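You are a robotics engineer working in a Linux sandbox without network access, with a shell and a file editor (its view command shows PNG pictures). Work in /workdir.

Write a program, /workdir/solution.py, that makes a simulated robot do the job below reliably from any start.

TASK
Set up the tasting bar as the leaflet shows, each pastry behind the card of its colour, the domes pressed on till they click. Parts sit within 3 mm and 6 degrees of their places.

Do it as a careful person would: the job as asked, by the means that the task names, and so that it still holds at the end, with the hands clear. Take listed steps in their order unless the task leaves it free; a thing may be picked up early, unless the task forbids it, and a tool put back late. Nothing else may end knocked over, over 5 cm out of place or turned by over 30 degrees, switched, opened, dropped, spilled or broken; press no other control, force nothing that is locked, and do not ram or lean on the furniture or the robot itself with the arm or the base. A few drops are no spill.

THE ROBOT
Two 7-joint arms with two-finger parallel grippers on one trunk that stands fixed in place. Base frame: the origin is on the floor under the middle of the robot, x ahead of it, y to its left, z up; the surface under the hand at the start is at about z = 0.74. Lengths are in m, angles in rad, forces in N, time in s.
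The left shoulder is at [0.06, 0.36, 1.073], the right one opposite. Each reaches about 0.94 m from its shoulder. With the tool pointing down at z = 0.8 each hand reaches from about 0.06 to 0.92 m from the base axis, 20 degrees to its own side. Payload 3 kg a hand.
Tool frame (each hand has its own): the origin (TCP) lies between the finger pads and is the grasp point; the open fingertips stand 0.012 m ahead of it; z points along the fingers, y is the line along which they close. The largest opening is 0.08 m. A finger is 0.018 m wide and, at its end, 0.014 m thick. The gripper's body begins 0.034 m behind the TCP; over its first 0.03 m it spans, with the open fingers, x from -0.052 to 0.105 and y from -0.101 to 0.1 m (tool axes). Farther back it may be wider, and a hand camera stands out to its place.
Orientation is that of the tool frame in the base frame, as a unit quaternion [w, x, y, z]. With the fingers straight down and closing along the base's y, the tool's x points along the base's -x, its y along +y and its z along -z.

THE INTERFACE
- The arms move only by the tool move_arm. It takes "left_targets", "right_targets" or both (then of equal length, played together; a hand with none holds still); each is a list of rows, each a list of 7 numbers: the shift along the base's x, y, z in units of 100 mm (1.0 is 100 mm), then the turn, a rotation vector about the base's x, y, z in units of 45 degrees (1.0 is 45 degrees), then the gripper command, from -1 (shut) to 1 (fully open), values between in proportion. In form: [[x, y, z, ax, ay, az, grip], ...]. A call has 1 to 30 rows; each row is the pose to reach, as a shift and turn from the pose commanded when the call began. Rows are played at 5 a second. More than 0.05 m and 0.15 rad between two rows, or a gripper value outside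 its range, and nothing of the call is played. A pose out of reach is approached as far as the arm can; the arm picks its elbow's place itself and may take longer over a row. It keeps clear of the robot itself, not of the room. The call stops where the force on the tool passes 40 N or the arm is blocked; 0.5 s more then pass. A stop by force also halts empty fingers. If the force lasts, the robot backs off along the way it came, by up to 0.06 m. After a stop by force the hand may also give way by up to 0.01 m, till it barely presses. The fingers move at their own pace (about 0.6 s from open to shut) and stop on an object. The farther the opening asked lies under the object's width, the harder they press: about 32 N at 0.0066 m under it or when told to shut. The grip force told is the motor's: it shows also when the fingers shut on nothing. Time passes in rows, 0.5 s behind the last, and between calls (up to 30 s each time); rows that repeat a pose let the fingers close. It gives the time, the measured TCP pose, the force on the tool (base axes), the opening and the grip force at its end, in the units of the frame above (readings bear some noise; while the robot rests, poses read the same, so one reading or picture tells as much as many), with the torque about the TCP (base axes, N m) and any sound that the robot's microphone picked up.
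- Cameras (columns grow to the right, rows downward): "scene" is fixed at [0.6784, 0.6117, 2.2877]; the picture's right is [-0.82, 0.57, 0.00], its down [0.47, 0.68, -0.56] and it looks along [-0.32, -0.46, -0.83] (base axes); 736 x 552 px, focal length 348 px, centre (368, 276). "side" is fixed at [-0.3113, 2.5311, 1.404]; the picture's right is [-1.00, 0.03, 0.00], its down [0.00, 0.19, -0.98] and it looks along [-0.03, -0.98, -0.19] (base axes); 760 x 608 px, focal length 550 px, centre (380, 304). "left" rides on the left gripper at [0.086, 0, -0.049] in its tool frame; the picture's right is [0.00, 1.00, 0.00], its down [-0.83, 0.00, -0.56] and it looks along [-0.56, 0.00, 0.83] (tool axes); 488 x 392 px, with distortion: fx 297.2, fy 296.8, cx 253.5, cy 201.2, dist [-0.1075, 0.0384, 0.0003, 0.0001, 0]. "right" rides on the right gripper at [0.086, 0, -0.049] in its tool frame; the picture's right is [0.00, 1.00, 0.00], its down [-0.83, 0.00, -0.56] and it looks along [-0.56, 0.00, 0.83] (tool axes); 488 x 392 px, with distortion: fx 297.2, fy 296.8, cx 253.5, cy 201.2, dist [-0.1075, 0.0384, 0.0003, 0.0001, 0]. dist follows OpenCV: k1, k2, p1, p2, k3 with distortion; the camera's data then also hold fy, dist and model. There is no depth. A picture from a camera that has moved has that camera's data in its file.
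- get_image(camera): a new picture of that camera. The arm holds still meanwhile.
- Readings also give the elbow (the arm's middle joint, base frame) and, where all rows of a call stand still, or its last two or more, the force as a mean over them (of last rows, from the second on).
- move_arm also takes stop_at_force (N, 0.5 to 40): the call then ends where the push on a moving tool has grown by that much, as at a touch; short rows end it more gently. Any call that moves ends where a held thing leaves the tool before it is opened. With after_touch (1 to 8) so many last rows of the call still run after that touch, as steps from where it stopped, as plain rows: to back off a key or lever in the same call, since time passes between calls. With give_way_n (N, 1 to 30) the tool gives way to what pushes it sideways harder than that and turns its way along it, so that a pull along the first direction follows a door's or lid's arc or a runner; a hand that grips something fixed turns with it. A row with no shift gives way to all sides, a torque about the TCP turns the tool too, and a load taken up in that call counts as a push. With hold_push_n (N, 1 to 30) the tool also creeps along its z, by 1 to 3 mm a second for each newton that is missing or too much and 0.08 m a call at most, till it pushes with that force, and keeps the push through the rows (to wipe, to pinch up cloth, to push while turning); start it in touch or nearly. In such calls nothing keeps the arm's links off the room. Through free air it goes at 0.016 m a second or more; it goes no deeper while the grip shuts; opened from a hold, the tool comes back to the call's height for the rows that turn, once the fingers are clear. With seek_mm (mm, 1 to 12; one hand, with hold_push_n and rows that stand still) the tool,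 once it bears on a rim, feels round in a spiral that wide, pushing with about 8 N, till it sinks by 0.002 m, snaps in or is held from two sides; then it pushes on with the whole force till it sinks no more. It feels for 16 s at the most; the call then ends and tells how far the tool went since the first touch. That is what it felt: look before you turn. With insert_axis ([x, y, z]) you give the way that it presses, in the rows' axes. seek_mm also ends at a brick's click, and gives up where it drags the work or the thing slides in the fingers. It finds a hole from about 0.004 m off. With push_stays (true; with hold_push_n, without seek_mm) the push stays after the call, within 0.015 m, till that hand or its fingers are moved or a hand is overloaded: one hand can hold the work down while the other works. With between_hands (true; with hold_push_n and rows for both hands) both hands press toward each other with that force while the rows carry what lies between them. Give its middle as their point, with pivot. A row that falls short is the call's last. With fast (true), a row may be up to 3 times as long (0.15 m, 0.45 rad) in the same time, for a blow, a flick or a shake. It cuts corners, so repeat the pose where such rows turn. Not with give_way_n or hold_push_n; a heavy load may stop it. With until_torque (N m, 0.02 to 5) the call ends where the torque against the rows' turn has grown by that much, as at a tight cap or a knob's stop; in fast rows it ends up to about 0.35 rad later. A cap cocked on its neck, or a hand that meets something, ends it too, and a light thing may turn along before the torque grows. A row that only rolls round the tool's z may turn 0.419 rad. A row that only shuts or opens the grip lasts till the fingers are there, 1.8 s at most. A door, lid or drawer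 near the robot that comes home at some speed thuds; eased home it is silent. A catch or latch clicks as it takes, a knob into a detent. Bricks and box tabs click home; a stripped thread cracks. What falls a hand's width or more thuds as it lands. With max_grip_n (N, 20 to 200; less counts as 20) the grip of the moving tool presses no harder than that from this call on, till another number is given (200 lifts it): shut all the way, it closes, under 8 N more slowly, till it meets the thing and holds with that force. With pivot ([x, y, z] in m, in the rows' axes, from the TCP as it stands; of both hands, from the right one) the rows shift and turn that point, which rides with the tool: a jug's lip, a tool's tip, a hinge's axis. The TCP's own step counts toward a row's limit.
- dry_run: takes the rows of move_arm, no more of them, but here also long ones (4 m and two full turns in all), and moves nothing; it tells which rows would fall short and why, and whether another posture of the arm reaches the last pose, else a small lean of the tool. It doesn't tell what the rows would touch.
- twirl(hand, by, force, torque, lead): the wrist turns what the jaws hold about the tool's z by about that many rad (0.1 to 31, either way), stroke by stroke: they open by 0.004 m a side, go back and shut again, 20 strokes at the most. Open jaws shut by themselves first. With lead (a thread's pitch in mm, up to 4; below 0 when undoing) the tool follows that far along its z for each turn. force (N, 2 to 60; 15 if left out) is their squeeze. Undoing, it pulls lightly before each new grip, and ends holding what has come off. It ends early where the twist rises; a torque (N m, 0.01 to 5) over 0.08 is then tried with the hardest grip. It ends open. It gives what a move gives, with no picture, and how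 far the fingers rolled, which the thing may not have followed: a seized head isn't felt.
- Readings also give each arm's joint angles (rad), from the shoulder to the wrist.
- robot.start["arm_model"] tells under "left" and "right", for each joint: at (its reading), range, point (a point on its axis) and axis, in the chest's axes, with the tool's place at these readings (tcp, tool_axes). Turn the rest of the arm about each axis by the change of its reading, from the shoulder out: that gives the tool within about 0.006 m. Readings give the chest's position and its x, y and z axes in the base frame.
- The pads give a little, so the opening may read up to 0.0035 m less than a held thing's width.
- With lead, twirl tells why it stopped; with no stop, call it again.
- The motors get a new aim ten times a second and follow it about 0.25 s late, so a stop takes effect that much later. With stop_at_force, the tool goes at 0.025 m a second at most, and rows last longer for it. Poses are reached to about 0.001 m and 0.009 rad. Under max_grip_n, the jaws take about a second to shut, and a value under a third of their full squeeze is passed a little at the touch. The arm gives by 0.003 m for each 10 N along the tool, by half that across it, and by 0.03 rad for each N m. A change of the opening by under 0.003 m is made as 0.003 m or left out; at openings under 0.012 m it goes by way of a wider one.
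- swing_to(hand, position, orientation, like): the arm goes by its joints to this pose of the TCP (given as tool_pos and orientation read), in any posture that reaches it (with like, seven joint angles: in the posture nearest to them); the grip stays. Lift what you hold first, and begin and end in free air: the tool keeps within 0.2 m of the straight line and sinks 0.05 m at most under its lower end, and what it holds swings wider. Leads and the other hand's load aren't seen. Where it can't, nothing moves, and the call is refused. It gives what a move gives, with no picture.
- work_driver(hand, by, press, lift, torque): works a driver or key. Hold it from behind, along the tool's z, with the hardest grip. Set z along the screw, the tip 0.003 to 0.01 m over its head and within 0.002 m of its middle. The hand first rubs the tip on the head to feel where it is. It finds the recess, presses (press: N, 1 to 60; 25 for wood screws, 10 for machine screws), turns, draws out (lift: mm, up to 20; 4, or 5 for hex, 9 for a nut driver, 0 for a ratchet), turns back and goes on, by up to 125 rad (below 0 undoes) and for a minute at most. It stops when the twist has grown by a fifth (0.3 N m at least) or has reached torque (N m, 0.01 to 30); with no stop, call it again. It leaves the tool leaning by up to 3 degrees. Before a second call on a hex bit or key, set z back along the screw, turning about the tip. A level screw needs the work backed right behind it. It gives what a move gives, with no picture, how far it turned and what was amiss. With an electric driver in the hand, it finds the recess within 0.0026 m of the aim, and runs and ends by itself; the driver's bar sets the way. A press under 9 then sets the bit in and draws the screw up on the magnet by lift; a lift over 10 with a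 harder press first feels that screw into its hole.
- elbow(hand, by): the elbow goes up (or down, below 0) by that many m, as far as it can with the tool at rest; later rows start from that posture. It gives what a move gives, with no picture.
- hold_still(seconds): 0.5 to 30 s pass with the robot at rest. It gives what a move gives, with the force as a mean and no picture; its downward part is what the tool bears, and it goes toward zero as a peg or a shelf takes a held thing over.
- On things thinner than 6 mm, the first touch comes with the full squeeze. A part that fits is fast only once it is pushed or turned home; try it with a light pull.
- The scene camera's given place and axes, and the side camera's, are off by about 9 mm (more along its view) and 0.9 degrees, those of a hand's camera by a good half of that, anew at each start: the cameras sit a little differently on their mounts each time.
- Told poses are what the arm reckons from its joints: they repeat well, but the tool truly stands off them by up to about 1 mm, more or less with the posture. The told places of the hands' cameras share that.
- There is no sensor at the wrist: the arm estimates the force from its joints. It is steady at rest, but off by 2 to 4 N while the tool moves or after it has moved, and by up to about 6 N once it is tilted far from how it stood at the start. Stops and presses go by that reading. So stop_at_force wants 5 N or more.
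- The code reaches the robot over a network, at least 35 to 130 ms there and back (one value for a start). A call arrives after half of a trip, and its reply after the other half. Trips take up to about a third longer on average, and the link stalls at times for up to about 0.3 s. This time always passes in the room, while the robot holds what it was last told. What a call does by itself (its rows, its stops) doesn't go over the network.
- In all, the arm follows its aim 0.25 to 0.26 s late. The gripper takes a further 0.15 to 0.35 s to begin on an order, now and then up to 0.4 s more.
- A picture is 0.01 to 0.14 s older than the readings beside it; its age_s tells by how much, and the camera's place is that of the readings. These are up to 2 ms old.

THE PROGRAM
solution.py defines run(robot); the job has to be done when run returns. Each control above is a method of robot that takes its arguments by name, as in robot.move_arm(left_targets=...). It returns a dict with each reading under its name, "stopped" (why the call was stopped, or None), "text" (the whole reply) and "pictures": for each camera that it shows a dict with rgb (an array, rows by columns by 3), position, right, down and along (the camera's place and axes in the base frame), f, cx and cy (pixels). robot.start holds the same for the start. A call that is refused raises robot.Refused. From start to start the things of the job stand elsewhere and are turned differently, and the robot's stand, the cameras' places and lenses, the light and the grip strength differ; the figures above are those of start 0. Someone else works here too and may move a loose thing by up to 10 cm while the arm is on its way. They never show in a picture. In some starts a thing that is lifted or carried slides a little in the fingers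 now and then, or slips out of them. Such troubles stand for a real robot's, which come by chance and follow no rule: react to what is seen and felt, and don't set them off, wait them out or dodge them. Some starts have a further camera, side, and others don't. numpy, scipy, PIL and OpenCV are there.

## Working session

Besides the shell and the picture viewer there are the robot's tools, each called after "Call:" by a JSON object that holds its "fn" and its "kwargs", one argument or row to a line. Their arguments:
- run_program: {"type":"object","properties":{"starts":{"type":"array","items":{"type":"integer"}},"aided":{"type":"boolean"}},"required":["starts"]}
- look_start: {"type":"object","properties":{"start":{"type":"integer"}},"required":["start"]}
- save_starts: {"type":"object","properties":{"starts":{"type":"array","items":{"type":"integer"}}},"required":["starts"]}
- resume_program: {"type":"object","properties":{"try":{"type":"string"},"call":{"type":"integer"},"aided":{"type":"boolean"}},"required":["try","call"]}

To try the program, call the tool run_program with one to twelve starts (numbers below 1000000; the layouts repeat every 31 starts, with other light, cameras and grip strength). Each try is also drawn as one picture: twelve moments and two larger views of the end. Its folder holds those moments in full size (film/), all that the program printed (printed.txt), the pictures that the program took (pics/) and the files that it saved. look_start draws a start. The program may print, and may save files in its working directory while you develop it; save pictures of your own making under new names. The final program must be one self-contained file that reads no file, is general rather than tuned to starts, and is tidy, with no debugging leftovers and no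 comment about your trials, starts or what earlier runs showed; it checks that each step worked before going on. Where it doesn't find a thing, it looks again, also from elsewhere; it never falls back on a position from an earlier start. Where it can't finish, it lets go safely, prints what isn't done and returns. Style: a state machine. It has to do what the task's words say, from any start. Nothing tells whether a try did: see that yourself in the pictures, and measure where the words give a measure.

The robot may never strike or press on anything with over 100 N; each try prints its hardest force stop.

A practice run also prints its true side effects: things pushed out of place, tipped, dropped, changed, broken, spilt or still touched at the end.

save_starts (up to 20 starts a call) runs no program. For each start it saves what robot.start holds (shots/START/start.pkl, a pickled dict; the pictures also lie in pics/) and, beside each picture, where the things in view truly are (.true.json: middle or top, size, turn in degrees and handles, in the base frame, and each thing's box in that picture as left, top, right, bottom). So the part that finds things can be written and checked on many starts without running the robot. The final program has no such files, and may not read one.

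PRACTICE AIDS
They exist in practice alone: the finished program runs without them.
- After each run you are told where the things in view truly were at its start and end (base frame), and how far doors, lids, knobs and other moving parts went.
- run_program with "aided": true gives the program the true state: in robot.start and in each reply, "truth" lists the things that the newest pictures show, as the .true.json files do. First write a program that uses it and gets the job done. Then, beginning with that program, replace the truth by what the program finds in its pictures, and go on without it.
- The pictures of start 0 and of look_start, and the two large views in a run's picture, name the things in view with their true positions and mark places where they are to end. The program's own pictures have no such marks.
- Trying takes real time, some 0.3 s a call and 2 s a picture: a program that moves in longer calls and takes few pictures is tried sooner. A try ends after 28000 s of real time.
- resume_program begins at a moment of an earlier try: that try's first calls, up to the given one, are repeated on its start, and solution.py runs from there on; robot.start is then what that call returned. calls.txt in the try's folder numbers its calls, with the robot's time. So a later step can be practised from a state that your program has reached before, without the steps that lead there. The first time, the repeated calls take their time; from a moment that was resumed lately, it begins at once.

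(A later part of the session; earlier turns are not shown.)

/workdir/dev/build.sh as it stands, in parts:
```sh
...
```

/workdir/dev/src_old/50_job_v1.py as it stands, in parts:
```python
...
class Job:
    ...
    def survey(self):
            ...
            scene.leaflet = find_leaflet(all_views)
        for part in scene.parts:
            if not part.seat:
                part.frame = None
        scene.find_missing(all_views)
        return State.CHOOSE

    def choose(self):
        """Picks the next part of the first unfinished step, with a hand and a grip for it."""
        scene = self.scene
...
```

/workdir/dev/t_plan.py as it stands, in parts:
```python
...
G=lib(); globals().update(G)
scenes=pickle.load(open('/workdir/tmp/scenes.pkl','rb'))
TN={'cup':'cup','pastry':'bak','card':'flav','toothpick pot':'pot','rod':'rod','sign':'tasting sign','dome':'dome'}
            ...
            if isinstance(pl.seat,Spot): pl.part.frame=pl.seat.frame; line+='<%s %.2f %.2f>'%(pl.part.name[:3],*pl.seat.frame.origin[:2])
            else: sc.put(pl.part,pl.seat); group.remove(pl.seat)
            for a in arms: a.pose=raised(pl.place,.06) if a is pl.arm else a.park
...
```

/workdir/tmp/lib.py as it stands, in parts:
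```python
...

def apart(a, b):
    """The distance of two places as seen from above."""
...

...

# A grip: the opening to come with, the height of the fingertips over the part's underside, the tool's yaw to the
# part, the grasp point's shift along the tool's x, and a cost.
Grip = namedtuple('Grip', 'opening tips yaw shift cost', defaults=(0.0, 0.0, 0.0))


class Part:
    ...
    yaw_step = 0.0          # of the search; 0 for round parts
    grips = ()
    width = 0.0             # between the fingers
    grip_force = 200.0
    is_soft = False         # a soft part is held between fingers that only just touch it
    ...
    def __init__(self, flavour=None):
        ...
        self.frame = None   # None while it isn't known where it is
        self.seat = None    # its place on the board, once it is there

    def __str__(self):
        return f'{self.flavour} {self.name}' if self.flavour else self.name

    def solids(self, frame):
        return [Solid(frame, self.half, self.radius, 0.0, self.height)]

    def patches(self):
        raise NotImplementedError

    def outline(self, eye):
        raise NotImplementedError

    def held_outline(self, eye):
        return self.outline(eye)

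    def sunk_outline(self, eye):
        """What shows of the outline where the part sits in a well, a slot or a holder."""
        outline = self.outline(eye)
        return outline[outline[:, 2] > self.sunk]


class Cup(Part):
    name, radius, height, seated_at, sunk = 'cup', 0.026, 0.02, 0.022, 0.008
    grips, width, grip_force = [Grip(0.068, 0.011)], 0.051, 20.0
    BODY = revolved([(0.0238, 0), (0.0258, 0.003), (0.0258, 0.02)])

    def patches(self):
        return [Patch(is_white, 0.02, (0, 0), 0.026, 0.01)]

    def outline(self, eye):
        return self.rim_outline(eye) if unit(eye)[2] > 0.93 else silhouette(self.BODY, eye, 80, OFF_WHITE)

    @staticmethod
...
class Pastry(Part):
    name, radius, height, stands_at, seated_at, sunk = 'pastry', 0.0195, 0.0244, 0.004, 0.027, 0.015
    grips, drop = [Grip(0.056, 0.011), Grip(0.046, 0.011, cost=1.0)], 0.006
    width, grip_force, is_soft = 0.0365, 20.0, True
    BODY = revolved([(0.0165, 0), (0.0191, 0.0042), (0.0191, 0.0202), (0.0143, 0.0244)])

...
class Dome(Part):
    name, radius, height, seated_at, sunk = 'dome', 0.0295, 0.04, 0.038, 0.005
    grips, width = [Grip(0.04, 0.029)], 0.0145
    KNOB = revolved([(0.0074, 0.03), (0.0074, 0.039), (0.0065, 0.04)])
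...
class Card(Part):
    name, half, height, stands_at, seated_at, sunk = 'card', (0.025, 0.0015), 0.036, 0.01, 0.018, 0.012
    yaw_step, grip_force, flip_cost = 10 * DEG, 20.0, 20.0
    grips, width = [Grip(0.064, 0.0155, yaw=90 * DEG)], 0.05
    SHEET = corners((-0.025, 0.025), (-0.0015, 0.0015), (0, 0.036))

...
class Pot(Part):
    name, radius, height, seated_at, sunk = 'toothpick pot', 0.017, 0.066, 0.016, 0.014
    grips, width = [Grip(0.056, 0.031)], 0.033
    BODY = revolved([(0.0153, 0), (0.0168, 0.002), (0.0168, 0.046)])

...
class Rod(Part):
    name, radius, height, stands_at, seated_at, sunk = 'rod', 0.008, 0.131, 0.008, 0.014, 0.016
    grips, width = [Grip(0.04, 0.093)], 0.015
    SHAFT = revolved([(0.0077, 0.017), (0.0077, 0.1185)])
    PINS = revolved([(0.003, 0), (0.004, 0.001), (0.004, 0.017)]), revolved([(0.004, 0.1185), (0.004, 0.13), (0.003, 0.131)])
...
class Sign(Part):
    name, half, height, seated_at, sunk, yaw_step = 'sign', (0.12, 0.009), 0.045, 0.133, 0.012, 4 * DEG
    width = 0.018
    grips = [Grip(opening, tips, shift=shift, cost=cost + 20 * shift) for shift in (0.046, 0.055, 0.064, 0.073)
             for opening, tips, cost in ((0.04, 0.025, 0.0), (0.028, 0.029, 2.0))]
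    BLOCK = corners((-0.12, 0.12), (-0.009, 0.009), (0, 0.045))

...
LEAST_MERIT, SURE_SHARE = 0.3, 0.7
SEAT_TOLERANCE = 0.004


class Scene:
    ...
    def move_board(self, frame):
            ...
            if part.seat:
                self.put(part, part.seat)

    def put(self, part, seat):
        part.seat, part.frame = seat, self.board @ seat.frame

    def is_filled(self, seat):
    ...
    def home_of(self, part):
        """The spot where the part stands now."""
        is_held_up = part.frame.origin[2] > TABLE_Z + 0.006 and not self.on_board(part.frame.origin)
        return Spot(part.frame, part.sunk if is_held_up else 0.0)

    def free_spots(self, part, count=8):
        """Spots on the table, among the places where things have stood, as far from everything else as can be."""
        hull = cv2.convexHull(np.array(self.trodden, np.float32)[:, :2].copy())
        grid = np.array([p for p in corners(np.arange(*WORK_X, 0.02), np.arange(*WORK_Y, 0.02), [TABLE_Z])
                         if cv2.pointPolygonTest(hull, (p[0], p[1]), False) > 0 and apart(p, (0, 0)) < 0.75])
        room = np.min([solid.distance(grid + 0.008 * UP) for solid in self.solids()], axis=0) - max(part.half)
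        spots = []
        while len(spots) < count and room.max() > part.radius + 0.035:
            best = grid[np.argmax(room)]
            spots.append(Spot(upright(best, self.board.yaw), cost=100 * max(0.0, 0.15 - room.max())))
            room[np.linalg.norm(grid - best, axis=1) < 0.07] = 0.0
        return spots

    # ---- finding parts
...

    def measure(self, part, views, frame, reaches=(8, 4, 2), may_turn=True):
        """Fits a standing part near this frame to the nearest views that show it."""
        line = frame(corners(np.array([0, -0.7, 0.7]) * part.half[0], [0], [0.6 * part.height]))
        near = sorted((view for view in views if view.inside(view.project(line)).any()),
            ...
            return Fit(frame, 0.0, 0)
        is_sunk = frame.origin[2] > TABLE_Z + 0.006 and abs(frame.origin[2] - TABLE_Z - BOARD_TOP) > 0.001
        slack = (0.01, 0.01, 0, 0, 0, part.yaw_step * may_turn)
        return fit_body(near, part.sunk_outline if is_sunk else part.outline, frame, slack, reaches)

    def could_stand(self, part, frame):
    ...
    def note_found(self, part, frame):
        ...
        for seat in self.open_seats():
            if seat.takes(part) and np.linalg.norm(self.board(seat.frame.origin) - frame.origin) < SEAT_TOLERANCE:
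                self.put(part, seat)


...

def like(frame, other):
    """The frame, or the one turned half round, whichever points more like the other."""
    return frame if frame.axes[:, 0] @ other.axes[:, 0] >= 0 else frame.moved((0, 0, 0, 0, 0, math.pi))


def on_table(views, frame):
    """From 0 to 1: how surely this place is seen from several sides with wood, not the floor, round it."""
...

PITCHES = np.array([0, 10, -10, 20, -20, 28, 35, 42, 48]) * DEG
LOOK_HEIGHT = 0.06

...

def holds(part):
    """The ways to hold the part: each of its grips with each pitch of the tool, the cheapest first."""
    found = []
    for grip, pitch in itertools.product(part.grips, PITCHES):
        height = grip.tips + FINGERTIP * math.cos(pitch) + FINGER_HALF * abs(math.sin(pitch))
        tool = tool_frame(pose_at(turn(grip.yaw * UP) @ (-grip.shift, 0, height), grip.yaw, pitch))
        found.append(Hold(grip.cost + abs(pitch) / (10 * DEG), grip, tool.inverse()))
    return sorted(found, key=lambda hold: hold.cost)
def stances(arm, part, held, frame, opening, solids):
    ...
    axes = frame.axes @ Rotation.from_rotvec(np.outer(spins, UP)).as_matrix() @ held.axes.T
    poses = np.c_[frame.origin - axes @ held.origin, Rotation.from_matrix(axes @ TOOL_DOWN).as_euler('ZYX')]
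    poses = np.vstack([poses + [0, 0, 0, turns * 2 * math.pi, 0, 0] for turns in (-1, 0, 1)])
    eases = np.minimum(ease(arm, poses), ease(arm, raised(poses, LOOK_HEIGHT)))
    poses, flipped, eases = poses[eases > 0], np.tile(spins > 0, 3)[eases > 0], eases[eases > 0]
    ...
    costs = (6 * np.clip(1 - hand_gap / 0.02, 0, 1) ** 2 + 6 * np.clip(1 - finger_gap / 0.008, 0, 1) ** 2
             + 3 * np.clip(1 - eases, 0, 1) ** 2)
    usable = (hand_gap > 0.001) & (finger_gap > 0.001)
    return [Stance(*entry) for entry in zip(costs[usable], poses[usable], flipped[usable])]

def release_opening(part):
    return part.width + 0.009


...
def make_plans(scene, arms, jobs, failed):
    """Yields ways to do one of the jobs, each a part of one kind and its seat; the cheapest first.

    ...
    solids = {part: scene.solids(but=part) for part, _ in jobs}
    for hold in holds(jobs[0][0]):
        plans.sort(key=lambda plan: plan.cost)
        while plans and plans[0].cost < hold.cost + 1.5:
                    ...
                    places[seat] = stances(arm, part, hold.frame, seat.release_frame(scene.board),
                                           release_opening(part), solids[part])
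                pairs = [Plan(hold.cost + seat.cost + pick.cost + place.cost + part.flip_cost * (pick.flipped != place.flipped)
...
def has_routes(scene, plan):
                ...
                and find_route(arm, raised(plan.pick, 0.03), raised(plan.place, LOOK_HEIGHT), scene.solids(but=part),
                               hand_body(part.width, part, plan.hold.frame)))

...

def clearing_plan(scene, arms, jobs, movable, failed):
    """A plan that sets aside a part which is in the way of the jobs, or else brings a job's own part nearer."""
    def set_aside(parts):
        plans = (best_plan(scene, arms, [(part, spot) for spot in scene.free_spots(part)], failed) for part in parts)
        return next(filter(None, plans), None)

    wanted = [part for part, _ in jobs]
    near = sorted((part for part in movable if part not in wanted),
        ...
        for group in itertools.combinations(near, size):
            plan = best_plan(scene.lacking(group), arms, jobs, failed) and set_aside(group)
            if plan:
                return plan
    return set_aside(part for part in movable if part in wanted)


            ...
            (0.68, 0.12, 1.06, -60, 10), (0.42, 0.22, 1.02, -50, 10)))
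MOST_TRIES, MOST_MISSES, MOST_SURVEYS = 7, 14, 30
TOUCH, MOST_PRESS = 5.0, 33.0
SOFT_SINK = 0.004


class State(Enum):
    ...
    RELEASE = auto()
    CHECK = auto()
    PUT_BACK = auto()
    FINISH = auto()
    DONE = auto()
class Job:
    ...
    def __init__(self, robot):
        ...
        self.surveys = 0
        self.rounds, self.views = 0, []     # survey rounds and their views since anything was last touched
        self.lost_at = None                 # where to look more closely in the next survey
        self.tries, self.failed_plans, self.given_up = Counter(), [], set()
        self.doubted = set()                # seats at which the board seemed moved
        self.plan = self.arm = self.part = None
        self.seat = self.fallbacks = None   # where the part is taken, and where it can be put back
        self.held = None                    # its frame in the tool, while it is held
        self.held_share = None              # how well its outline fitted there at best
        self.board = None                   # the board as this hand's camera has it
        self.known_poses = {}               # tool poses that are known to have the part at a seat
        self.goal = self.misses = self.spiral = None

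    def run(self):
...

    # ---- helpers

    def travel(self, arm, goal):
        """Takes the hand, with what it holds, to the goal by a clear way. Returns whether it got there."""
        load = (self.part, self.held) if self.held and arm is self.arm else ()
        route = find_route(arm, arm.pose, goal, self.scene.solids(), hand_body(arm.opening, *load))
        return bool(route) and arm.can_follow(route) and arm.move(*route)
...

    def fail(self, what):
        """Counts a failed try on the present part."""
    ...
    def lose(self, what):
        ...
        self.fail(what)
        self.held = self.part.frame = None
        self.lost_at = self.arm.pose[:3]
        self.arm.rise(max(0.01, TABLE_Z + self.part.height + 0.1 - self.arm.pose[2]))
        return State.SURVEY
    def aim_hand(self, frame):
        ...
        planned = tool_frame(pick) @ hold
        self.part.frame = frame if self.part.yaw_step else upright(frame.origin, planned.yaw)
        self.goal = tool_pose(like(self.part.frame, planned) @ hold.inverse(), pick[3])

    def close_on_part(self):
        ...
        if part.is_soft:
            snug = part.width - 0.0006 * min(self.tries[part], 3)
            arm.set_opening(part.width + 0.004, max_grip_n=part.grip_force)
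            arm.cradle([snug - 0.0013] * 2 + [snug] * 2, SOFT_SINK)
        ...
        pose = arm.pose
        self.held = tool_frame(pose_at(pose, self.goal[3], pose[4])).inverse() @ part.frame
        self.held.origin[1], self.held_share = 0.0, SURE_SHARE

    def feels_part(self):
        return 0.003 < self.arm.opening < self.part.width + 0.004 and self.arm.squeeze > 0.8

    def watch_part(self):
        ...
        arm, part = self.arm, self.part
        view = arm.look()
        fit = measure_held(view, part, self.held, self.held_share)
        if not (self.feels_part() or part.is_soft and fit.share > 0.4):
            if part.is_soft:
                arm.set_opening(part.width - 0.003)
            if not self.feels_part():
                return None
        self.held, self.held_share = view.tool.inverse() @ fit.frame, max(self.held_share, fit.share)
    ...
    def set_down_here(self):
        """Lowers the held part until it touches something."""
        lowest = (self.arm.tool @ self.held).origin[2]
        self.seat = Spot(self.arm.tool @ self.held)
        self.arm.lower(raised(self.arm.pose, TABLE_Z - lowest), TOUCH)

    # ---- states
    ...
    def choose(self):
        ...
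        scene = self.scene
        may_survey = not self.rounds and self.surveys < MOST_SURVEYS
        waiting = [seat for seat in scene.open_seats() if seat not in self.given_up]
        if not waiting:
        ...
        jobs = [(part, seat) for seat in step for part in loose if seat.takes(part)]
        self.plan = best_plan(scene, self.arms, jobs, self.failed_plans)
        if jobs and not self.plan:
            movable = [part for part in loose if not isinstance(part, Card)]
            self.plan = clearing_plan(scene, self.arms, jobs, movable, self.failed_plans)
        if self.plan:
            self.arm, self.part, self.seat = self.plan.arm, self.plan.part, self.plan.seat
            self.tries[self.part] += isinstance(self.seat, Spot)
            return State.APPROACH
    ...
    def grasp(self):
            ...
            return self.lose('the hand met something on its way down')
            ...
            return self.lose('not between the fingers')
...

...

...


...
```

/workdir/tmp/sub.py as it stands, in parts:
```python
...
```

```bash
cd /workdir; cat > tmp/e8.py <<'E'
import sys; sys.path.insert(0,'/workdir/tmp')
from sub import sub
sub('25','''# A grip: the opening to come with, the height of the fingertips over the part's underside, the tool's yaw to the
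# part, the grasp point's shift along the tool's x, and a cost.
Grip = namedtuple('Grip', 'opening tips yaw shift cost', defaults=(0.0, 0.0, 0.0))
''','''# A grip: the opening to come with, the width that is held, the height of the fingertips over the part's lowest
# point, the tool's yaw to the part, the grasp point's shift from the middle along the tool's x, and a cost.
Grip = namedtuple('Grip', 'opening width tips yaw shift cost', defaults=(0.0, 0.0, 0.0))

# A rest is a way to stand or lie on a level: the turn away from upright, and the grips that take the part from there.
Rest = namedtuple('Rest', 'turn grips')
UPRIGHT, TOP_AHEAD, FACE_UP, UPSIDE_DOWN = (0, 0, 0), (0, math.pi / 2, 0), (math.pi / 2, 0, 0), (0, math.pi, 0)
SKIM = 0.0012           # fingertips just over the level
''')
sub('25','''    grips = ()
    width = 0.0             # between the fingers
''','''    rests = ()              # upright first; each of the others is a step farther from it
    play = 0.0              # how far off its place it may seem when it is in
''')
sub('25','''        self.seat = None    # its place on the board, once it is there
''','''        self.seat = None    # its place on the board, once it is there
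        self.offset = None  # from the middle of that place, as last seen
''')
sub('25','''    def solids(self, frame):
        return [Solid(frame, self.half, self.radius, 0.0, self.height)]
''','''    def solids(self, frame):
        return [Solid(frame, self.half, self.radius, 0.0, self.height)]

    def middle(self, frame):
        return frame((0, 0, self.height / 2))

    def extent(self, rest):
        """Half its size along the level's axes when it rests like this."""
        return np.abs(turn(rest.turn)) @ (*np.add(self.half, self.radius), self.height / 2)

    def resting(self, rest):
        """Its frame when it rests like this with its middle over the origin."""
        return Frame(self.extent(rest)[2] * UP, turn(rest.turn)) @ Frame(-self.height / 2 * UP)

    def rest_at(self, frame):
        """The rest that is most like this frame."""
        def upward(axes):
            x, y, z = axes[2]
            return np.array([abs(x), abs(y), z] if self.yaw_step else [math.hypot(x, y), z])

        return max(self.rests, key=lambda rest: upward(turn(rest.turn)) @ upward(frame.axes))

    def like(self, frame, other):
        """Of the frames in which the part looks the same as in this one, the one turned most like the other."""
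        if self.yaw_step:
            return like(frame, other)
        x, y, _ = other.axes[:, 0] @ frame.axes
        return frame.moved((0, 0, 0, 0, 0, math.atan2(y, x)))
''')
sub('25',"grips, width, grip_force = [Grip(0.068, 0.011)], 0.051, 20.0","rests, grip_force = [Rest(UPRIGHT, [Grip(0.068, 0.051, 0.011)])], 20.0")
sub('25','''    grips, drop = [Grip(0.056, 0.011), Grip(0.046, 0.011, cost=1.0)], 0.006
    width, grip_force, is_soft = 0.0365, 20.0, True
''','''    drop, play, grip_force, is_soft = 0.006, 0.003, 20.0, True
    rests = [Rest(UPRIGHT, [Grip(0.056, 0.0365, 0.011), Grip(0.046, 0.0365, 0.011, cost=1.0)])]
    CENTRING = Rest(UPRIGHT, [Grip(0.052, 0.0382, 0.0165)])     # over the rim of its cup
''')
sub('25',"grips, width = [Grip(0.04, 0.029)], 0.0145","rests = [Rest(UPRIGHT, [Grip(0.04, 0.0145, 0.029)])]")
sub('25','''    yaw_step, grip_force, flip_cost = 10 * DEG, 20.0, 20.0
    grips, width = [Grip(0.064, 0.0155, yaw=90 * DEG)], 0.05
''','''    yaw_step, play, grip_force, flip_cost = 10 * DEG, 0.003, 20.0, 20.0
    rests = [Rest(UPRIGHT, [Grip(0.064, 0.05, 0.0155, 90 * DEG)])]
''')
sub('25',"    grips, width = [Grip(0.056, 0.031)], 0.033\n","""    rests = [Rest(UPRIGHT, [Grip(0.056, 0.033, 0.031)]), Rest(TOP_AHEAD, [Grip(0.056, 0.033, SKIM, shift=-0.005)])]\n""")
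sub('25',"    grips, width = [Grip(0.04, 0.093)], 0.015\n","""    rests = [Rest(UPRIGHT, [Grip(0.04, 0.015, 0.093)]), Rest(TOP_AHEAD, [Grip(0.036, 0.015, SKIM, shift=-0.035)])]\n""")
sub('25','''    width = 0.018
    grips = [Grip(opening, tips, shift=shift, cost=cost + 20 * shift) for shift in (0.046, 0.055, 0.064, 0.073)
             for opening, tips, cost in ((0.04, 0.025, 0.0), (0.028, 0.029, 2.0))]
''','''    rests = [Rest(UPRIGHT, [Grip(opening, 0.018, tips, shift=shift, cost=cost + 20 * shift)
                            for opening, tips, cost in ((0.04, 0.025, 0.0), (0.028, 0.029, 2.0), (0.026, 0.033, 9.0))
                            for shift in (0.046, 0.055, 0.064, 0.073)]),
             Rest(TOP_AHEAD, [Grip(0.04, 0.018, 0.208, math.pi, -0.006)]),
             Rest(FACE_UP, [Grip(0.064, 0.045, SKIM, yaw, shift, cost) for yaw in (0, math.pi)
                            for shift, cost in ((-0.095, 0.0), (0.0, 3.0))]),
             Rest(UPSIDE_DOWN, [Grip(0.04, 0.018, 0.018, yaw, -0.102) for yaw in (0, math.pi)])]
''')
# scene
sub('30','''    def put(self, part, seat):
        part.seat, part.frame = seat, self.board @ seat.frame
''','''    def put(self, part, seat, offset):
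        part.seat, part.frame, part.offset = seat, self.board @ seat.frame, offset
''')
sub('30',"self.put(part, part.seat)","self.put(part, part.seat, part.offset)")
sub('30','''            if seat.takes(part) and np.linalg.norm(self.board(seat.frame.origin) - frame.origin) < SEAT_TOLERANCE:
                self.put(part, seat)
''','''            offset = frame.origin - self.board(seat.frame.origin)
            if seat.takes(part) and frame.tilt < LEVEL and abs(offset[2]) < 0.002 and apart(offset, (0, 0)) < SEAT_TOLERANCE + part.play:
                self.put(part, seat, offset)
''')
sub('30',"SEAT_TOLERANCE = 0.004\n","SEAT_TOLERANCE = 0.004\nLEVEL = 5 * DEG         # a part that leans more than this is not standing\n")
sub('30','''        is_held_up = part.frame.origin[2] > TABLE_Z + 0.006 and not self.on_board(part.frame.origin)
        return Spot(part.frame, part.sunk if is_held_up else 0.0)

    def free_spots(self, part, count=8):
        """Spots on the table, among the places where things have stood, as far from everything else as can be."""
''','''        return Spot(part.frame, part.sunk if is_sunk(part.frame) else 0.0)

    def free_spots(self, part, rest, count=8):
        """Spots for this rest on the table, among the places where things have stood, as far from all else as can be."""
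''')
sub('30','''        room = np.min([solid.distance(grid + 0.008 * UP) for solid in self.solids()], axis=0) - max(part.half)
        spots = []
        while len(spots) < count and room.max() > part.radius + 0.035:
            best = grid[np.argmax(room)]
            spots.append(Spot(upright(best, self.board.yaw), cost=100 * max(0.0, 0.15 - room.max())))
            room[np.linalg.norm(grid - best, axis=1) < 0.07] = 0.0
        return spots
''','''        room = np.min([solid.distance(grid + 0.008 * UP) for solid in self.solids()], axis=0) - max(part.extent(rest)[:2])
        yaws = [180, 135, 225] + [90] * (rest.turn == UPRIGHT) if part.yaw_step or rest.turn != UPRIGHT else [0]
        spots = []
        while len(spots) < count * len(yaws) and room.max() > 0.035:
            best, cost = grid[np.argmax(room)], 100 * max(0.0, 0.13 - room.max())
            spots += [Spot(upright(best, yaw * DEG) @ part.resting(rest), cost=cost) for yaw in yaws]
            room[np.linalg.norm(grid - best, axis=1) < 0.07] = 0.0
        return spots
''')
sub('30','''    def measure(self, part, views, frame, reaches=(8, 4, 2), may_turn=True):
        """Fits a standing part near this frame to the nearest views that show it."""
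''','''    def measure(self, part, views, frame, reaches=(8, 4, 2), may_turn=True, rise=0.0, lean=0.0):
        """Fits a part near this frame to the nearest views that show it, with this slack in height and lean."""
''')
sub('30','''        is_sunk = frame.origin[2] > TABLE_Z + 0.006 and abs(frame.origin[2] - TABLE_Z - BOARD_TOP) > 0.001
        slack = (0.01, 0.01, 0, 0, 0, part.yaw_step * may_turn)
        return fit_body(near, part.sunk_outline if is_sunk else part.outline, frame, slack, reaches)
''','''        slack = (0.01, 0.01, rise, lean, lean, may_turn * (10 * DEG if frame.tilt > 45 * DEG else part.yaw_step))
        return fit_body(near, part.sunk_outline if is_sunk(frame) else part.outline, frame, slack, reaches, Frame(part.middle(frame)))
''')
sub('30','''def like(frame, other):
    """The frame, or the one turned half round, whichever points more like the other."""
    return frame if frame.axes[:, 0] @ other.axes[:, 0] >= 0 else frame.moved((0, 0, 0, 0, 0, math.pi))
''','''def is_sunk(frame):
    """Whether a part at this frame stands in a holder or in the board rather than on a level."""
    height = frame.origin[2] - TABLE_Z
    return frame.tilt < LEVEL and height > 0.006 and abs(height - BOARD_TOP) > 0.001
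''')
sub('00','''def apart(a, b):''','''def like(frame, other):
    """The frame, or the one turned half round its z, whichever points more like the other."""
    return frame if frame.axes[:, 0] @ other.axes[:, 0] >= 0 else frame.moved((0, 0, 0, 0, 0, math.pi))


def apart(a, b):''')
# plan
sub('40',"PITCHES = np.array([0, 10, -10, 20, -20, 28, 35, 42, 48]) * DEG\n","PITCHES = np.array([0, 10, -10, 20, -20, 28, 35, 42, 48, -42, -48]) * DEG\nMOST_PITCH, MOST_ROLL = 56 * DEG, 25 * DEG\n")
sub('40','''def holds(part):
    """The ways to hold the part: each of its grips with each pitch of the tool, the cheapest first."""
    found = []
    for grip, pitch in itertools.product(part.grips, PITCHES):
''','''def holds(part, rest):
    """The ways to take the part from this rest: each grip with each pitch of the tool, the cheapest first."""
    found = []
    for grip, pitch in itertools.product(rest.grips, PITCHES):
''')
sub('40',"grip, tool.inverse()))","grip, tool.inverse() @ part.resting(rest)))")
sub('40','''    poses = np.c_[frame.origin - axes @ held.origin, Rotation.from_matrix(axes @ TOOL_DOWN).as_euler('ZYX')]
    poses = np.vstack([poses + [0, 0, 0, turns * 2 * math.pi, 0, 0] for turns in (-1, 0, 1)])
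''','''    points_down = (axes[:, 2, 2] < -math.cos(MOST_PITCH)) & (np.abs(axes[:, 2, 1]) < math.sin(MOST_ROLL))
    axes, spins = axes[points_down], spins[points_down]
    if not len(spins):
        return []
    poses = np.c_[frame.origin - axes @ held.origin, Rotation.from_matrix(axes @ TOOL_DOWN).as_euler('ZYX')]
    poses = np.vstack([poses + [0, 0, 0, turns * 2 * math.pi, 0, 0] for turns in (-1, 0, 1)])
''')
sub('40',"             + 3 * np.clip(1 - eases, 0, 1) ** 2)","             + 3 * np.clip(1 - eases, 0, 1) ** 2 + np.abs(poses[:, 5]) / (5 * DEG))")
sub('40',"usable = (hand_gap > 0.001) & (finger_gap > 0.001)","usable = (hand_gap > 0.001) & (finger_gap > 0.0008)")
sub('40','''def release_opening(part):
    return part.width + 0.009
''','''def release_opening(grip):
    return grip.width + 0.009
''')
sub('40','''each a part of one kind and its seat; the cheapest first.''','''each a part and its seat; the cheapest first. The parts are alike and rest alike.''')
sub('40',"    for hold in holds(jobs[0][0]):\n","    first = jobs[0][0]\n    for hold in holds(first, first.rest_at(first.frame)):\n")
sub('40',"release_opening(part), solids[part])","release_opening(hold.grip), solids[part])")
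sub('40',"hand_body(part.width, part, plan.hold.frame)","hand_body(plan.hold.grip.width, part, plan.hold.frame)")
sub('40','''def clearing_plan(scene, arms, jobs, movable, failed):
    """A plan that sets aside a part which is in the way of the jobs, or else brings a job's own part nearer."""
    def set_aside(parts):
        plans = (best_plan(scene, arms, [(part, spot) for spot in scene.free_spots(part)], failed) for part in parts)
        return next(filter(None, plans), None)

''','''def shifting_plan(scene, arms, parts, failed):
    """A plan that puts one of the parts on a free spot, and there as near to upright as one move can bring it."""
    for part in parts:
        for rest in part.rests[:part.rests.index(part.rest_at(part.frame)) + 1]:
            plan = best_plan(scene, arms, [(part, spot) for spot in scene.free_spots(part, rest)], failed)
            if plan:
                return plan
    return None


def clearing_plan(scene, arms, jobs, movable, failed):
    """A plan that sets aside a part which is in the way of the jobs, or else brings a job's own part nearer."""
''')
sub('40',"and set_aside(group)","and shifting_plan(scene, arms, group, failed)")
sub('40','''    return set_aside(part for part in movable if part in wanted)
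''','''    return shifting_plan(scene, arms, [part for part in movable if part in wanted], failed)


def centring_plan(scene, arms, part):
    """A plan to close the fingers on a pastry in its cup, along the way that it is off the middle."""
    plans = [Plan(hold.cost + stance.cost + travel_cost(arm.pose, stance.pose) + 30 * (tool_axes(stance.pose)[:, 0] @ unit(part.offset)) ** 2,
                  arm, part, part.seat, hold, stance.pose, stance.pose)
             for hold in holds(part, part.CENTRING) for arm in arms
             for stance in stances(arm, part, hold.frame, part.frame, hold.grip.opening, scene.solids(but=part))]
    return min(plans, key=lambda plan: plan.cost, default=None)
''')
# job
sub('50',"SOFT_SINK = 0.004\n","SOFT_SINK = 0.004\nCENTRED = 0.0013        # a pastry farther off the middle of its cup is nudged there\n")
sub('50',"    CHECK = auto()\n","    CHECK = auto()\n    CENTRE = auto()\n")
sub('50',"        self.goal = self.misses = self.spiral = None\n","        self.overview = None                # the part as seen from over it\n        self.goal = self.misses = self.spiral = None\n")
sub('50','''    # ---- helpers
''','''    # ---- helpers

    @property
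    def grip(self):
        return self.plan.hold.grip
''')
sub('50',"self.arm.rise(max(0.01, TABLE_Z","self.arm.rise(max(0.05, TABLE_Z")
sub('50','''        self.part.frame = frame if self.part.yaw_step else upright(frame.origin, planned.yaw)
        self.goal = tool_pose(like(self.part.frame, planned) @ hold.inverse(), pick[3])
''','''        self.part.frame = self.part.like(frame, planned)
        self.goal = tool_pose(self.part.frame @ hold.inverse(), pick[3])
''')
sub('50',"snug = part.width - 0.0006","snug = self.grip.width - 0.0006")
sub('50',"arm.set_opening(part.width + 0.004, max_grip_n","arm.set_opening(self.grip.width + 0.004, max_grip_n")
sub('50','''tool_frame(pose_at(pose, self.goal[3], pose[4])).inverse() @ part.frame
        self.held.origin[1], self.held_share = 0.0, SURE_SHARE
''','''tool_frame(pose_at(pose, self.goal[3], pose[4], self.goal[5])).inverse() @ part.frame
        self.held.origin[1], self.held_share = self.plan.hold.frame.origin[1], SURE_SHARE
''')
sub('50',"        return 0.003 < self.arm.opening < self.part.width + 0.004 and self.arm.squeeze > 0.8\n","        return self.arm.opening > 0.0015 and self.arm.squeeze > 0.8\n")
sub('50','''        if not (self.feels_part() or part.is_soft and fit.share > 0.4):
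            if part.is_soft:
                arm.set_opening(part.width - 0.003)
''','''        is_seen = fit.share > 0.4 and part.solids(fit.frame)[0].distance(view.tool.origin) < 0.009
        if not (self.feels_part() or part.is_soft and is_seen):
            if part.is_soft:
                arm.set_opening(self.grip.width - 0.003)
''')
sub('50','''        lowest = (self.arm.tool @ self.held).origin[2]
        self.seat = Spot(self.arm.tool @ self.held)
        self.arm.lower(raised(self.arm.pose, TABLE_Z - lowest), TOUCH)
''','''        lowest = self.part.solids(self.arm.tool @ self.held)[0].bounds[0][2]
        self.arm.lower(raised(self.arm.pose, TABLE_Z - lowest), TOUCH)
        self.seat = Spot(self.arm.tool @ self.held)
''')
sub('50','''        may_survey = not self.rounds and self.surveys < MOST_SURVEYS
''','''        for part in scene.parts:
            if (isinstance(part, Pastry) and part.seat and not scene.is_covered(part.seat)
                    and np.linalg.norm(part.offset) > CENTRED and self.nudges[part] < MOST_NUDGES):
                self.nudges[part] += 1
                if self.adopt(centring_plan(scene, self.arms, part)):
                    return State.CENTRE
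        may_survey = not self.rounds and self.surveys < MOST_SURVEYS
''')
sub('50','''        self.plan = best_plan(scene, self.arms, jobs, self.failed_plans)
        if jobs and not self.plan:
            movable = [part for part in loose if not isinstance(part, Card)]
            self.plan = clearing_plan(scene, self.arms, jobs, movable, self.failed_plans)
        if self.plan:
            self.arm, self.part, self.seat = self.plan.arm, self.plan.part, self.plan.seat
            self.tries''','''        fallen = list(dict.fromkeys(part for part, _ in jobs if part.frame.tilt > LEVEL))
        jobs = [(part, seat) for part, seat in jobs if part not in fallen]
        plan = shifting_plan(scene, self.arms, fallen, self.failed_plans) or best_plan(scene, self.arms, jobs, self.failed_plans)
        if jobs and not plan:
            movable = [part for part in loose if not isinstance(part, Card)]
            plan = clearing_plan(scene, self.arms, jobs, movable, self.failed_plans)
        if self.adopt(plan):
            self.tries''')
sub('50',"MOST_TRIES, MOST_MISSES, MOST_SURVEYS = 7, 14, 30","MOST_TRIES, MOST_MISSES, MOST_NUDGES, MOST_SURVEYS = 9, 14, 4, 30")
sub('50',"        self.tries, self.failed_plans, self.given_up = Counter(), [], set()\n","        self.tries, self.nudges, self.failed_plans, self.given_up = Counter(), Counter(), [], set()\n")
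sub('50','''    def fail(self, what):''','''    def adopt(self, plan):
        """Makes this the present plan, if there is one."""
        if plan:
            self.plan, self.arm, self.part, self.seat = plan, plan.arm, plan.part, plan.seat
        return bool(plan)

    def go_over_part(self):
        """Takes the other hand away and this one, open, over the part. Returns whether it got there."""
        arm = self.arm
        self.rounds, self.views = 0, []
        self.park(other for other in self.arms if other is not arm or arm.twist > 0.45)
        if arm.asked_opening != self.grip.opening:
            arm.set_opening(self.grip.opening)
        return self.travel(arm, raised(self.plan.pick, LOOK_HEIGHT))

    def fail(self, what):''')
sub('50','''        self.rounds, self.views = 0, []
        self.park(other for other in self.arms if other is not arm or arm.twist > 0.45)
        if arm.asked_opening != self.plan.hold.grip.opening:
            arm.set_opening(self.plan.hold.grip.opening)
        if not self.travel(arm, raised(self.plan.pick, LOOK_HEIGHT)):
            self.fail('the hand did not get over it')
            return State.CHOOSE
        frame = scene.find_near(part, [arm.look()], part.frame, 0.015)
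''','''        if not self.go_over_part():
            self.fail('the hand did not get over it')
            return State.CHOOSE
        self.overview = arm.look()
        frame = scene.find_near(part, [self.overview], part.frame, 0.015)
''')
sub('50','''        fit = scene.measure(part, [arm.look()], part.frame, may_turn=False)
        if fit.share < 0.35 or apart(fit.frame.origin, part.frame.origin) > 0.005:
            return self.lose('not between the fingers')
        self.aim_hand(fit.frame)
''','''        view = arm.look()
        fit = scene.measure(part, [view], part.frame, may_turn=False)
        if fit.share < 0.35 or apart(fit.frame.origin, part.frame.origin) > 0.005:
            return self.lose('not between the fingers')
        fit = scene.measure(part, [self.overview, view], fit.frame, (6, 3, 2), may_turn=False, rise=0.001)
        self.aim_hand(Frame((*fit.frame.origin[:2], part.frame.origin[2]), fit.frame.axes))
''')
sub('50','''abs(arm.opening - part.width) > 0.004:
            arm.set_opening(self.plan.hold.grip.opening)''','''abs(arm.opening - self.grip.width) > 0.004:
            arm.set_opening(self.grip.opening)''')
sub('50',"*scene.free_spots(part, 3)]","*scene.free_spots(part, part.rest_at(part.frame), 3)]")
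sub('50',"release_opening(part), scene.solids())","release_opening(self.grip), scene.solids())")
sub('50','''            target = seat.release_frame(board)
            target = like(target, now) if part.yaw_step else upright(target.origin, now.yaw)
            self.goal = tool_pose(target @ self.held.inverse(), arm.yaw)
''','''            self.goal = tool_pose(part.like(seat.release_frame(board), now) @ self.held.inverse(), arm.yaw)
''')
sub('50',"self.arm.set_opening(release_opening(self.part))","self.arm.set_opening(release_opening(self.grip))")
sub('50','''        fit = scene.measure(part, [view], self.board @ seat.frame)
        if fit.share < 0.35 or apart(fit.frame.origin, self.board(seat.frame.origin)) > SEAT_TOLERANCE:
            return self.lose('is not in its place')
        scene.put(part, seat)
        return State.CHOOSE
''','''        fit = scene.measure(part, [view], self.board @ seat.frame)
        board = scene.centre_on_cup(view.without(part.solids(fit.frame)), self.board, seat) if part.is_soft else self.board
        offset = fit.frame.origin - board(seat.frame.origin)
        if fit.share < 0.35 or np.linalg.norm(offset) > SEAT_TOLERANCE + part.play:
            return self.lose('is not in its place')
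        scene.put(part, seat, offset)
        return State.CHOOSE

    def centre(self):
        """Nudges a pastry to the middle of its cup: the fingers close there until both just touch it."""
        arm, part, seat, scene = self.arm, self.part, self.seat, self.scene
        if not self.go_over_part():
            return State.CHOOSE
        view, self.board = arm.look().without(part.solids(Frame(part.offset) @ part.frame)), scene.board
        if not self.watch_board(view, []):
            self.doubted.add(seat)
            return State.SURVEY
        self.aim_hand(scene.centre_on_cup(view, self.board, seat) @ seat.frame)
        arm.move(raised(self.goal, 0.02))
        if arm.lower(self.goal, TOUCH, 0.002) < 0.003:
            arm.set_opening(self.grip.width, max_grip_n=part.grip_force)
        return State.RELEASE
''')
sub('50',"        self.held = self.part.frame = None\n","        self.held = self.part.frame = self.part.seat = None\n")
E
python3 tmp/e8.py && dev/build.sh dev/none.py && sed -i 's/sc.put(pl.part,pl.seat)/sc.put(pl.part,pl.seat,np.zeros(3))/' dev/t_plan.py && time python3 dev/t_plan.py 0 1 5 23 28
```

```text
0  4s
1 pa: l-20 l-20 l<rod 0.62 0.42> l-20 l<rod 0.46 0.38> l28 5s
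5 pa: l-10 l-20 l-20[13] l<rod 0.52 0.36> l42[15] 5s
23 cu: l l10 l-10 l-10<rod 0.60 0.40> l-10<rod 0.44 0.24> l35[13] 5s
28 pa: l35 l28[16] l<rod 0.46 0.44> l28[17] l<rod 0.62 0.42> l35 4s
real	0m24.259s
user	0m24.162s
sys	0m0.141s
```

Call:
{"fn": "run_program", "kwargs": {
  "starts": [4,5,23,1],
  "aided": true
}}

```text
start 4: the program ran to its end; ended at 1109 s after 762 calls; force stops 0; side effects: none; picture: runs/026_start4/film.png
truly, at the start (base frame, m): tasting board middle [0.613, 0.045, 0.755], turned 94.0 degrees; sample cup middle [0.568, 0.444, 0.75], turned -27.0 degrees; green bakpia pastry middle [0.846, 0.261, 0.756], turned 91.0 degrees; green flavour card middle [0.783, -0.147, 0.768], turned -89.0 degrees; sample cup middle [0.564, 0.337, 0.75], turned -149.0 degrees; yellow bakpia pastry middle [0.844, 0.381, 0.756], turned 91.0 degrees; yellow flavour card middle [0.786, -0.307, 0.768], turned -89.0 degrees; sample cup middle [0.455, 0.267, 0.75], turned 38.0 degrees; purple bakpia pastry middle [0.847, 0.201, 0.756], turned 91.0 degrees; purple flavour card middle [0.782, -0.067, 0.768], turned -89.0 degrees; sample cup middle [0.731, 0.408, 0.75], turned -145.0 degrees; brown bakpia pastry middle [0.845, 0.321, 0.756], turned 91.0 degrees; brown flavour card middle [0.784, -0.227, 0.768], turned -89.0 degrees; sign rod middle [0.759, 0.108, 0.813], turned 108.0 degrees; sign rod middle [0.781, 0.041, 0.813], turned 108.0 degrees; tasting sign middle [0.489, -0.071, 0.762], turned -92.0 degrees
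truly, at the end (base frame, m): tasting board middle [0.613, 0.045, 0.755], turned 94.0 degrees; sample cup middle [0.623, -0.099, 0.772], turned -24.0 degrees; green bakpia pastry middle [0.623, -0.1, 0.779], turned 95.0 degrees; green flavour card middle [0.675, -0.096, 0.776], turned 94.0 degrees; sample cup middle [0.608, 0.134, 0.772], turned -146.0 degrees; yellow bakpia pastry middle [0.618, -0.021, 0.779], turned 94.0 degrees; yellow flavour card middle [0.67, -0.018, 0.776], turned 94.0 degrees; sample cup middle [0.618, -0.021, 0.772], turned 42.0 degrees; purple bakpia pastry middle [0.614, 0.056, 0.779], turned 95.0 degrees; purple flavour card middle [0.664, 0.059, 0.776], turned 94.0 degrees; sample cup middle [0.613, 0.057, 0.772], turned -140.0 degrees; brown bakpia pastry middle [0.608, 0.135, 0.779], turned 95.0 degrees; brown flavour card middle [0.659, 0.138, 0.776], turned 94.0 degrees; sign rod middle [0.551, 0.142, 0.819], turned 112.0 degrees; sign rod middle [0.565, -0.059, 0.82], turned 115.0 degrees; tasting sign middle [0.558, 0.041, 0.893], turned -86.0 degrees

start 5: the program ran to its end; ended at 1126 s after 814 calls; force stops 0; side effects: none; picture: runs/026_start5/film.png
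truly, at the start (base frame, m): tasting board middle [0.62, 0.053, 0.755], turned -93.0 degrees; sample cup middle [0.53, 0.377, 0.75], turned 37.0 degrees; green bakpia pastry middle [0.893, 0.156, 0.756], turned 104.0 degrees; green flavour card middle [0.766, -0.149, 0.768], turned -86.0 degrees; sample cup middle [0.406, 0.356, 0.75], turned 112.0 degrees; yellow bakpia pastry middle [0.864, 0.273, 0.756], turned 104.0 degrees; yellow flavour card middle [0.777, -0.309, 0.768], turned -86.0 degrees; sample cup middle [0.44, 0.143, 0.75], turned -149.0 degrees; purple bakpia pastry middle [0.908, 0.098, 0.756], turned 104.0 degrees; purple flavour card middle [0.761, -0.069, 0.768], turned -86.0 degrees; sample cup middle [0.657, 0.338, 0.75], turned 154.0 degrees; brown bakpia pastry middle [0.879, 0.214, 0.756], turned 104.0 degrees; brown flavour card middle [0.772, -0.229, 0.768], turned -86.0 degrees; sign rod middle [0.753, 0.156, 0.813], turned 83.0 degrees; sign rod middle [0.744, 0.086, 0.813], turned 83.0 degrees; tasting sign middle [0.359, 0.266, 0.762], turned 169.0 degrees
truly, at the end (base frame, m): tasting board middle [0.62, 0.053, 0.755], turned -93.0 degrees; sample cup middle [0.624, 0.12, 0.772], turned 33.0 degrees; green bakpia pastry middle [0.626, 0.199, 0.779], turned -171.0 degrees; green flavour card middle [0.573, 0.201, 0.776], turned -93.0 degrees; sample cup middle [0.616, -0.037, 0.772], turned 109.0 degrees; yellow bakpia pastry middle [0.624, 0.12, 0.779], turned 102.0 degrees; yellow flavour card middle [0.571, 0.123, 0.776], turned -92.0 degrees; sample cup middle [0.619, 0.041, 0.772], turned -151.0 degrees; purple bakpia pastry middle [0.62, 0.041, 0.779], turned 148.0 degrees; purple flavour card middle [0.566, 0.045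, 0.776], turned -93.0 degrees; sample cup middle [0.627, 0.198, 0.772], turned 151.0 degrees; brown bakpia pastry middle [0.616, -0.036, 0.779], turned 142.0 degrees; brown flavour card middle [0.563, -0.033, 0.776], turned -93.0 degrees; sign rod middle [0.669, -0.051, 0.82], turned 80.0 degrees; sign rod middle [0.679, 0.151, 0.819], turned 81.0 degrees; tasting sign middle [0.671, 0.046, 0.9], turned 88.0 degrees
green pastry: slipped out
sign: is not in its place
Not done: sign

start 23: the program ran to its end; ended at 1616 s after 1199 calls; force stops 0; side effects: none; picture: runs/026_start23/film.png
truly, at the start (base frame, m): tasting board middle [0.607, 0.096, 0.755], turned -93.0 degrees; sample cup middle [0.38, 0.203, 0.75], turned 120.0 degrees; green bakpia pastry middle [0.756, 0.251, 0.756], turned 90.0 degrees; green flavour card middle [0.786, -0.149, 0.768], turned -88.0 degrees; sample cup middle [0.639, 0.441, 0.75], turned 1.0 degrees; yellow bakpia pastry middle [0.756, 0.371, 0.756], turned 90.0 degrees; yellow flavour card middle [0.791, -0.309, 0.768], turned -88.0 degrees; sample cup middle [0.857, 0.368, 0.75], turned 15.0 degrees; purple bakpia pastry middle [0.756, 0.191, 0.756], turned 90.0 degrees; purple flavour card middle [0.783, -0.069, 0.768], turned -88.0 degrees; sample cup middle [0.901, 0.091, 0.75], turned -138.0 degrees; brown bakpia pastry middle [0.756, 0.311, 0.756], turned 90.0 degrees; brown flavour card middle [0.789, -0.229, 0.768], turned -88.0 degrees; sign rod middle [0.809, 0.096, 0.813], turned 84.0 degrees; sign rod middle [0.802, 0.026, 0.813], turned 84.0 degrees; tasting sign middle [0.459, 0.017, 0.762], turned 88.0 degrees
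truly, at the end (base frame, m): tasting board middle [0.607, 0.096, 0.755], turned -93.0 degrees; sample cup middle [0.612, 0.164, 0.772], turned 116.0 degrees; green bakpia pastry middle [0.619, 0.239, 0.779], turned 79.0 degrees; green flavour card middle [0.563, 0.244, 0.776], turned -93.0 degrees; sample cup middle [0.616, 0.241, 0.772], turned 0.0 degrees; yellow bakpia pastry middle [0.611, 0.163, 0.779], turned 87.0 degrees; yellow flavour card middle [0.56, 0.167, 0.776], turned -93.0 degrees; sample cup middle [0.607, 0.085, 0.772], turned 20.0 degrees; purple bakpia pastry middle [0.607, 0.084, 0.779], turned 82.0 degrees; purple flavour card middle [0.731, -0.068, 0.741], turned -90.0 degrees; sample cup middle [0.603, 0.007, 0.772], turned -82.0 degrees; brown bakpia pastry middle [0.603, 0.006, 0.779], turned 87.0 degrees; brown flavour card middle [0.55, 0.011, 0.776], turned -93.0 degrees; sign rod middle [0.656, -0.007, 0.82], turned 99.0 degrees; sign rod middle [0.668, 0.193, 0.819], turned 90.0 degrees; tasting sign middle [0.662, 0.093, 0.893], turned 87.0 degrees
dome: slipped out
dome: not between the fingers
brown card: slipped out
purple card: does not go in
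purple card: did not stay where it was set down
Not done: purple card

start 1: the program ran to its end; ended at 1083 s after 765 calls; force stops 0; side effects: none; picture: runs/026_start1/film.png
truly, at the start (base frame, m): tasting board middle [0.62, 0.05, 0.755], turned -90.0 degrees; sample cup middle [0.475, 0.196, 0.75], turned -74.0 degrees; green bakpia pastry middle [0.885, 0.172, 0.756], turned 91.0 degrees; green flavour card middle [0.786, -0.136, 0.768], turned -87.0 degrees; sample cup middle [0.622, 0.479, 0.75], turned 165.0 degrees; yellow bakpia pastry middle [0.883, 0.292, 0.756], turned 91.0 degrees; yellow flavour card middle [0.794, -0.295, 0.768], turned -87.0 degrees; sample cup middle [0.465, 0.433, 0.75], turned -16.0 degrees; purple bakpia pastry middle [0.886, 0.112, 0.756], turned 91.0 degrees; purple flavour card middle [0.782, -0.056, 0.768], turned -87.0 degrees; sample cup middle [0.473, 0.3, 0.75], turned 94.0 degrees; brown bakpia pastry middle [0.884, 0.232, 0.756], turned 91.0 degrees; brown flavour card middle [0.79, -0.215, 0.768], turned -87.0 degrees; sign rod middle [0.788, 0.164, 0.813], turned 80.0 degrees; sign rod middle [0.775, 0.095, 0.813], turned 80.0 degrees; tasting sign middle [0.387, 0.033, 0.762], turned 148.0 degrees
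truly, at the end (base frame, m): tasting board middle [0.62, 0.05, 0.755], turned -90.0 degrees; sample cup middle [0.62, 0.118, 0.772], turned -74.0 degrees; green bakpia pastry middle [0.621, 0.195, 0.779], turned 51.0 degrees; green flavour card middle [0.569, 0.195, 0.776], turned -90.0 degrees; sample cup middle [0.621, 0.195, 0.772], turned 165.0 degrees; yellow bakpia pastry middle [0.621, 0.118, 0.779], turned 90.0 degrees; yellow flavour card middle [0.569, 0.118, 0.776], turned -90.0 degrees; sample cup middle [0.621, -0.038, 0.772], turned -15.0 degrees; purple bakpia pastry middle [0.621, 0.038, 0.779], turned 91.0 degrees; purple flavour card middle [0.567, 0.039, 0.776], turned -90.0 degrees; sample cup middle [0.621, 0.04, 0.772], turned 93.0 degrees; brown bakpia pastry middle [0.62, -0.037, 0.779], turned 81.0 degrees; brown flavour card middle [0.569, -0.039, 0.776], turned -90.0 degrees; sign rod middle [0.675, -0.049, 0.82], turned 78.0 degrees; sign rod middle [0.675, 0.151, 0.82], turned 79.0 degrees; tasting sign middle [0.675, 0.05, 0.893], turned -90.0 degrees
cup: slipped out
```

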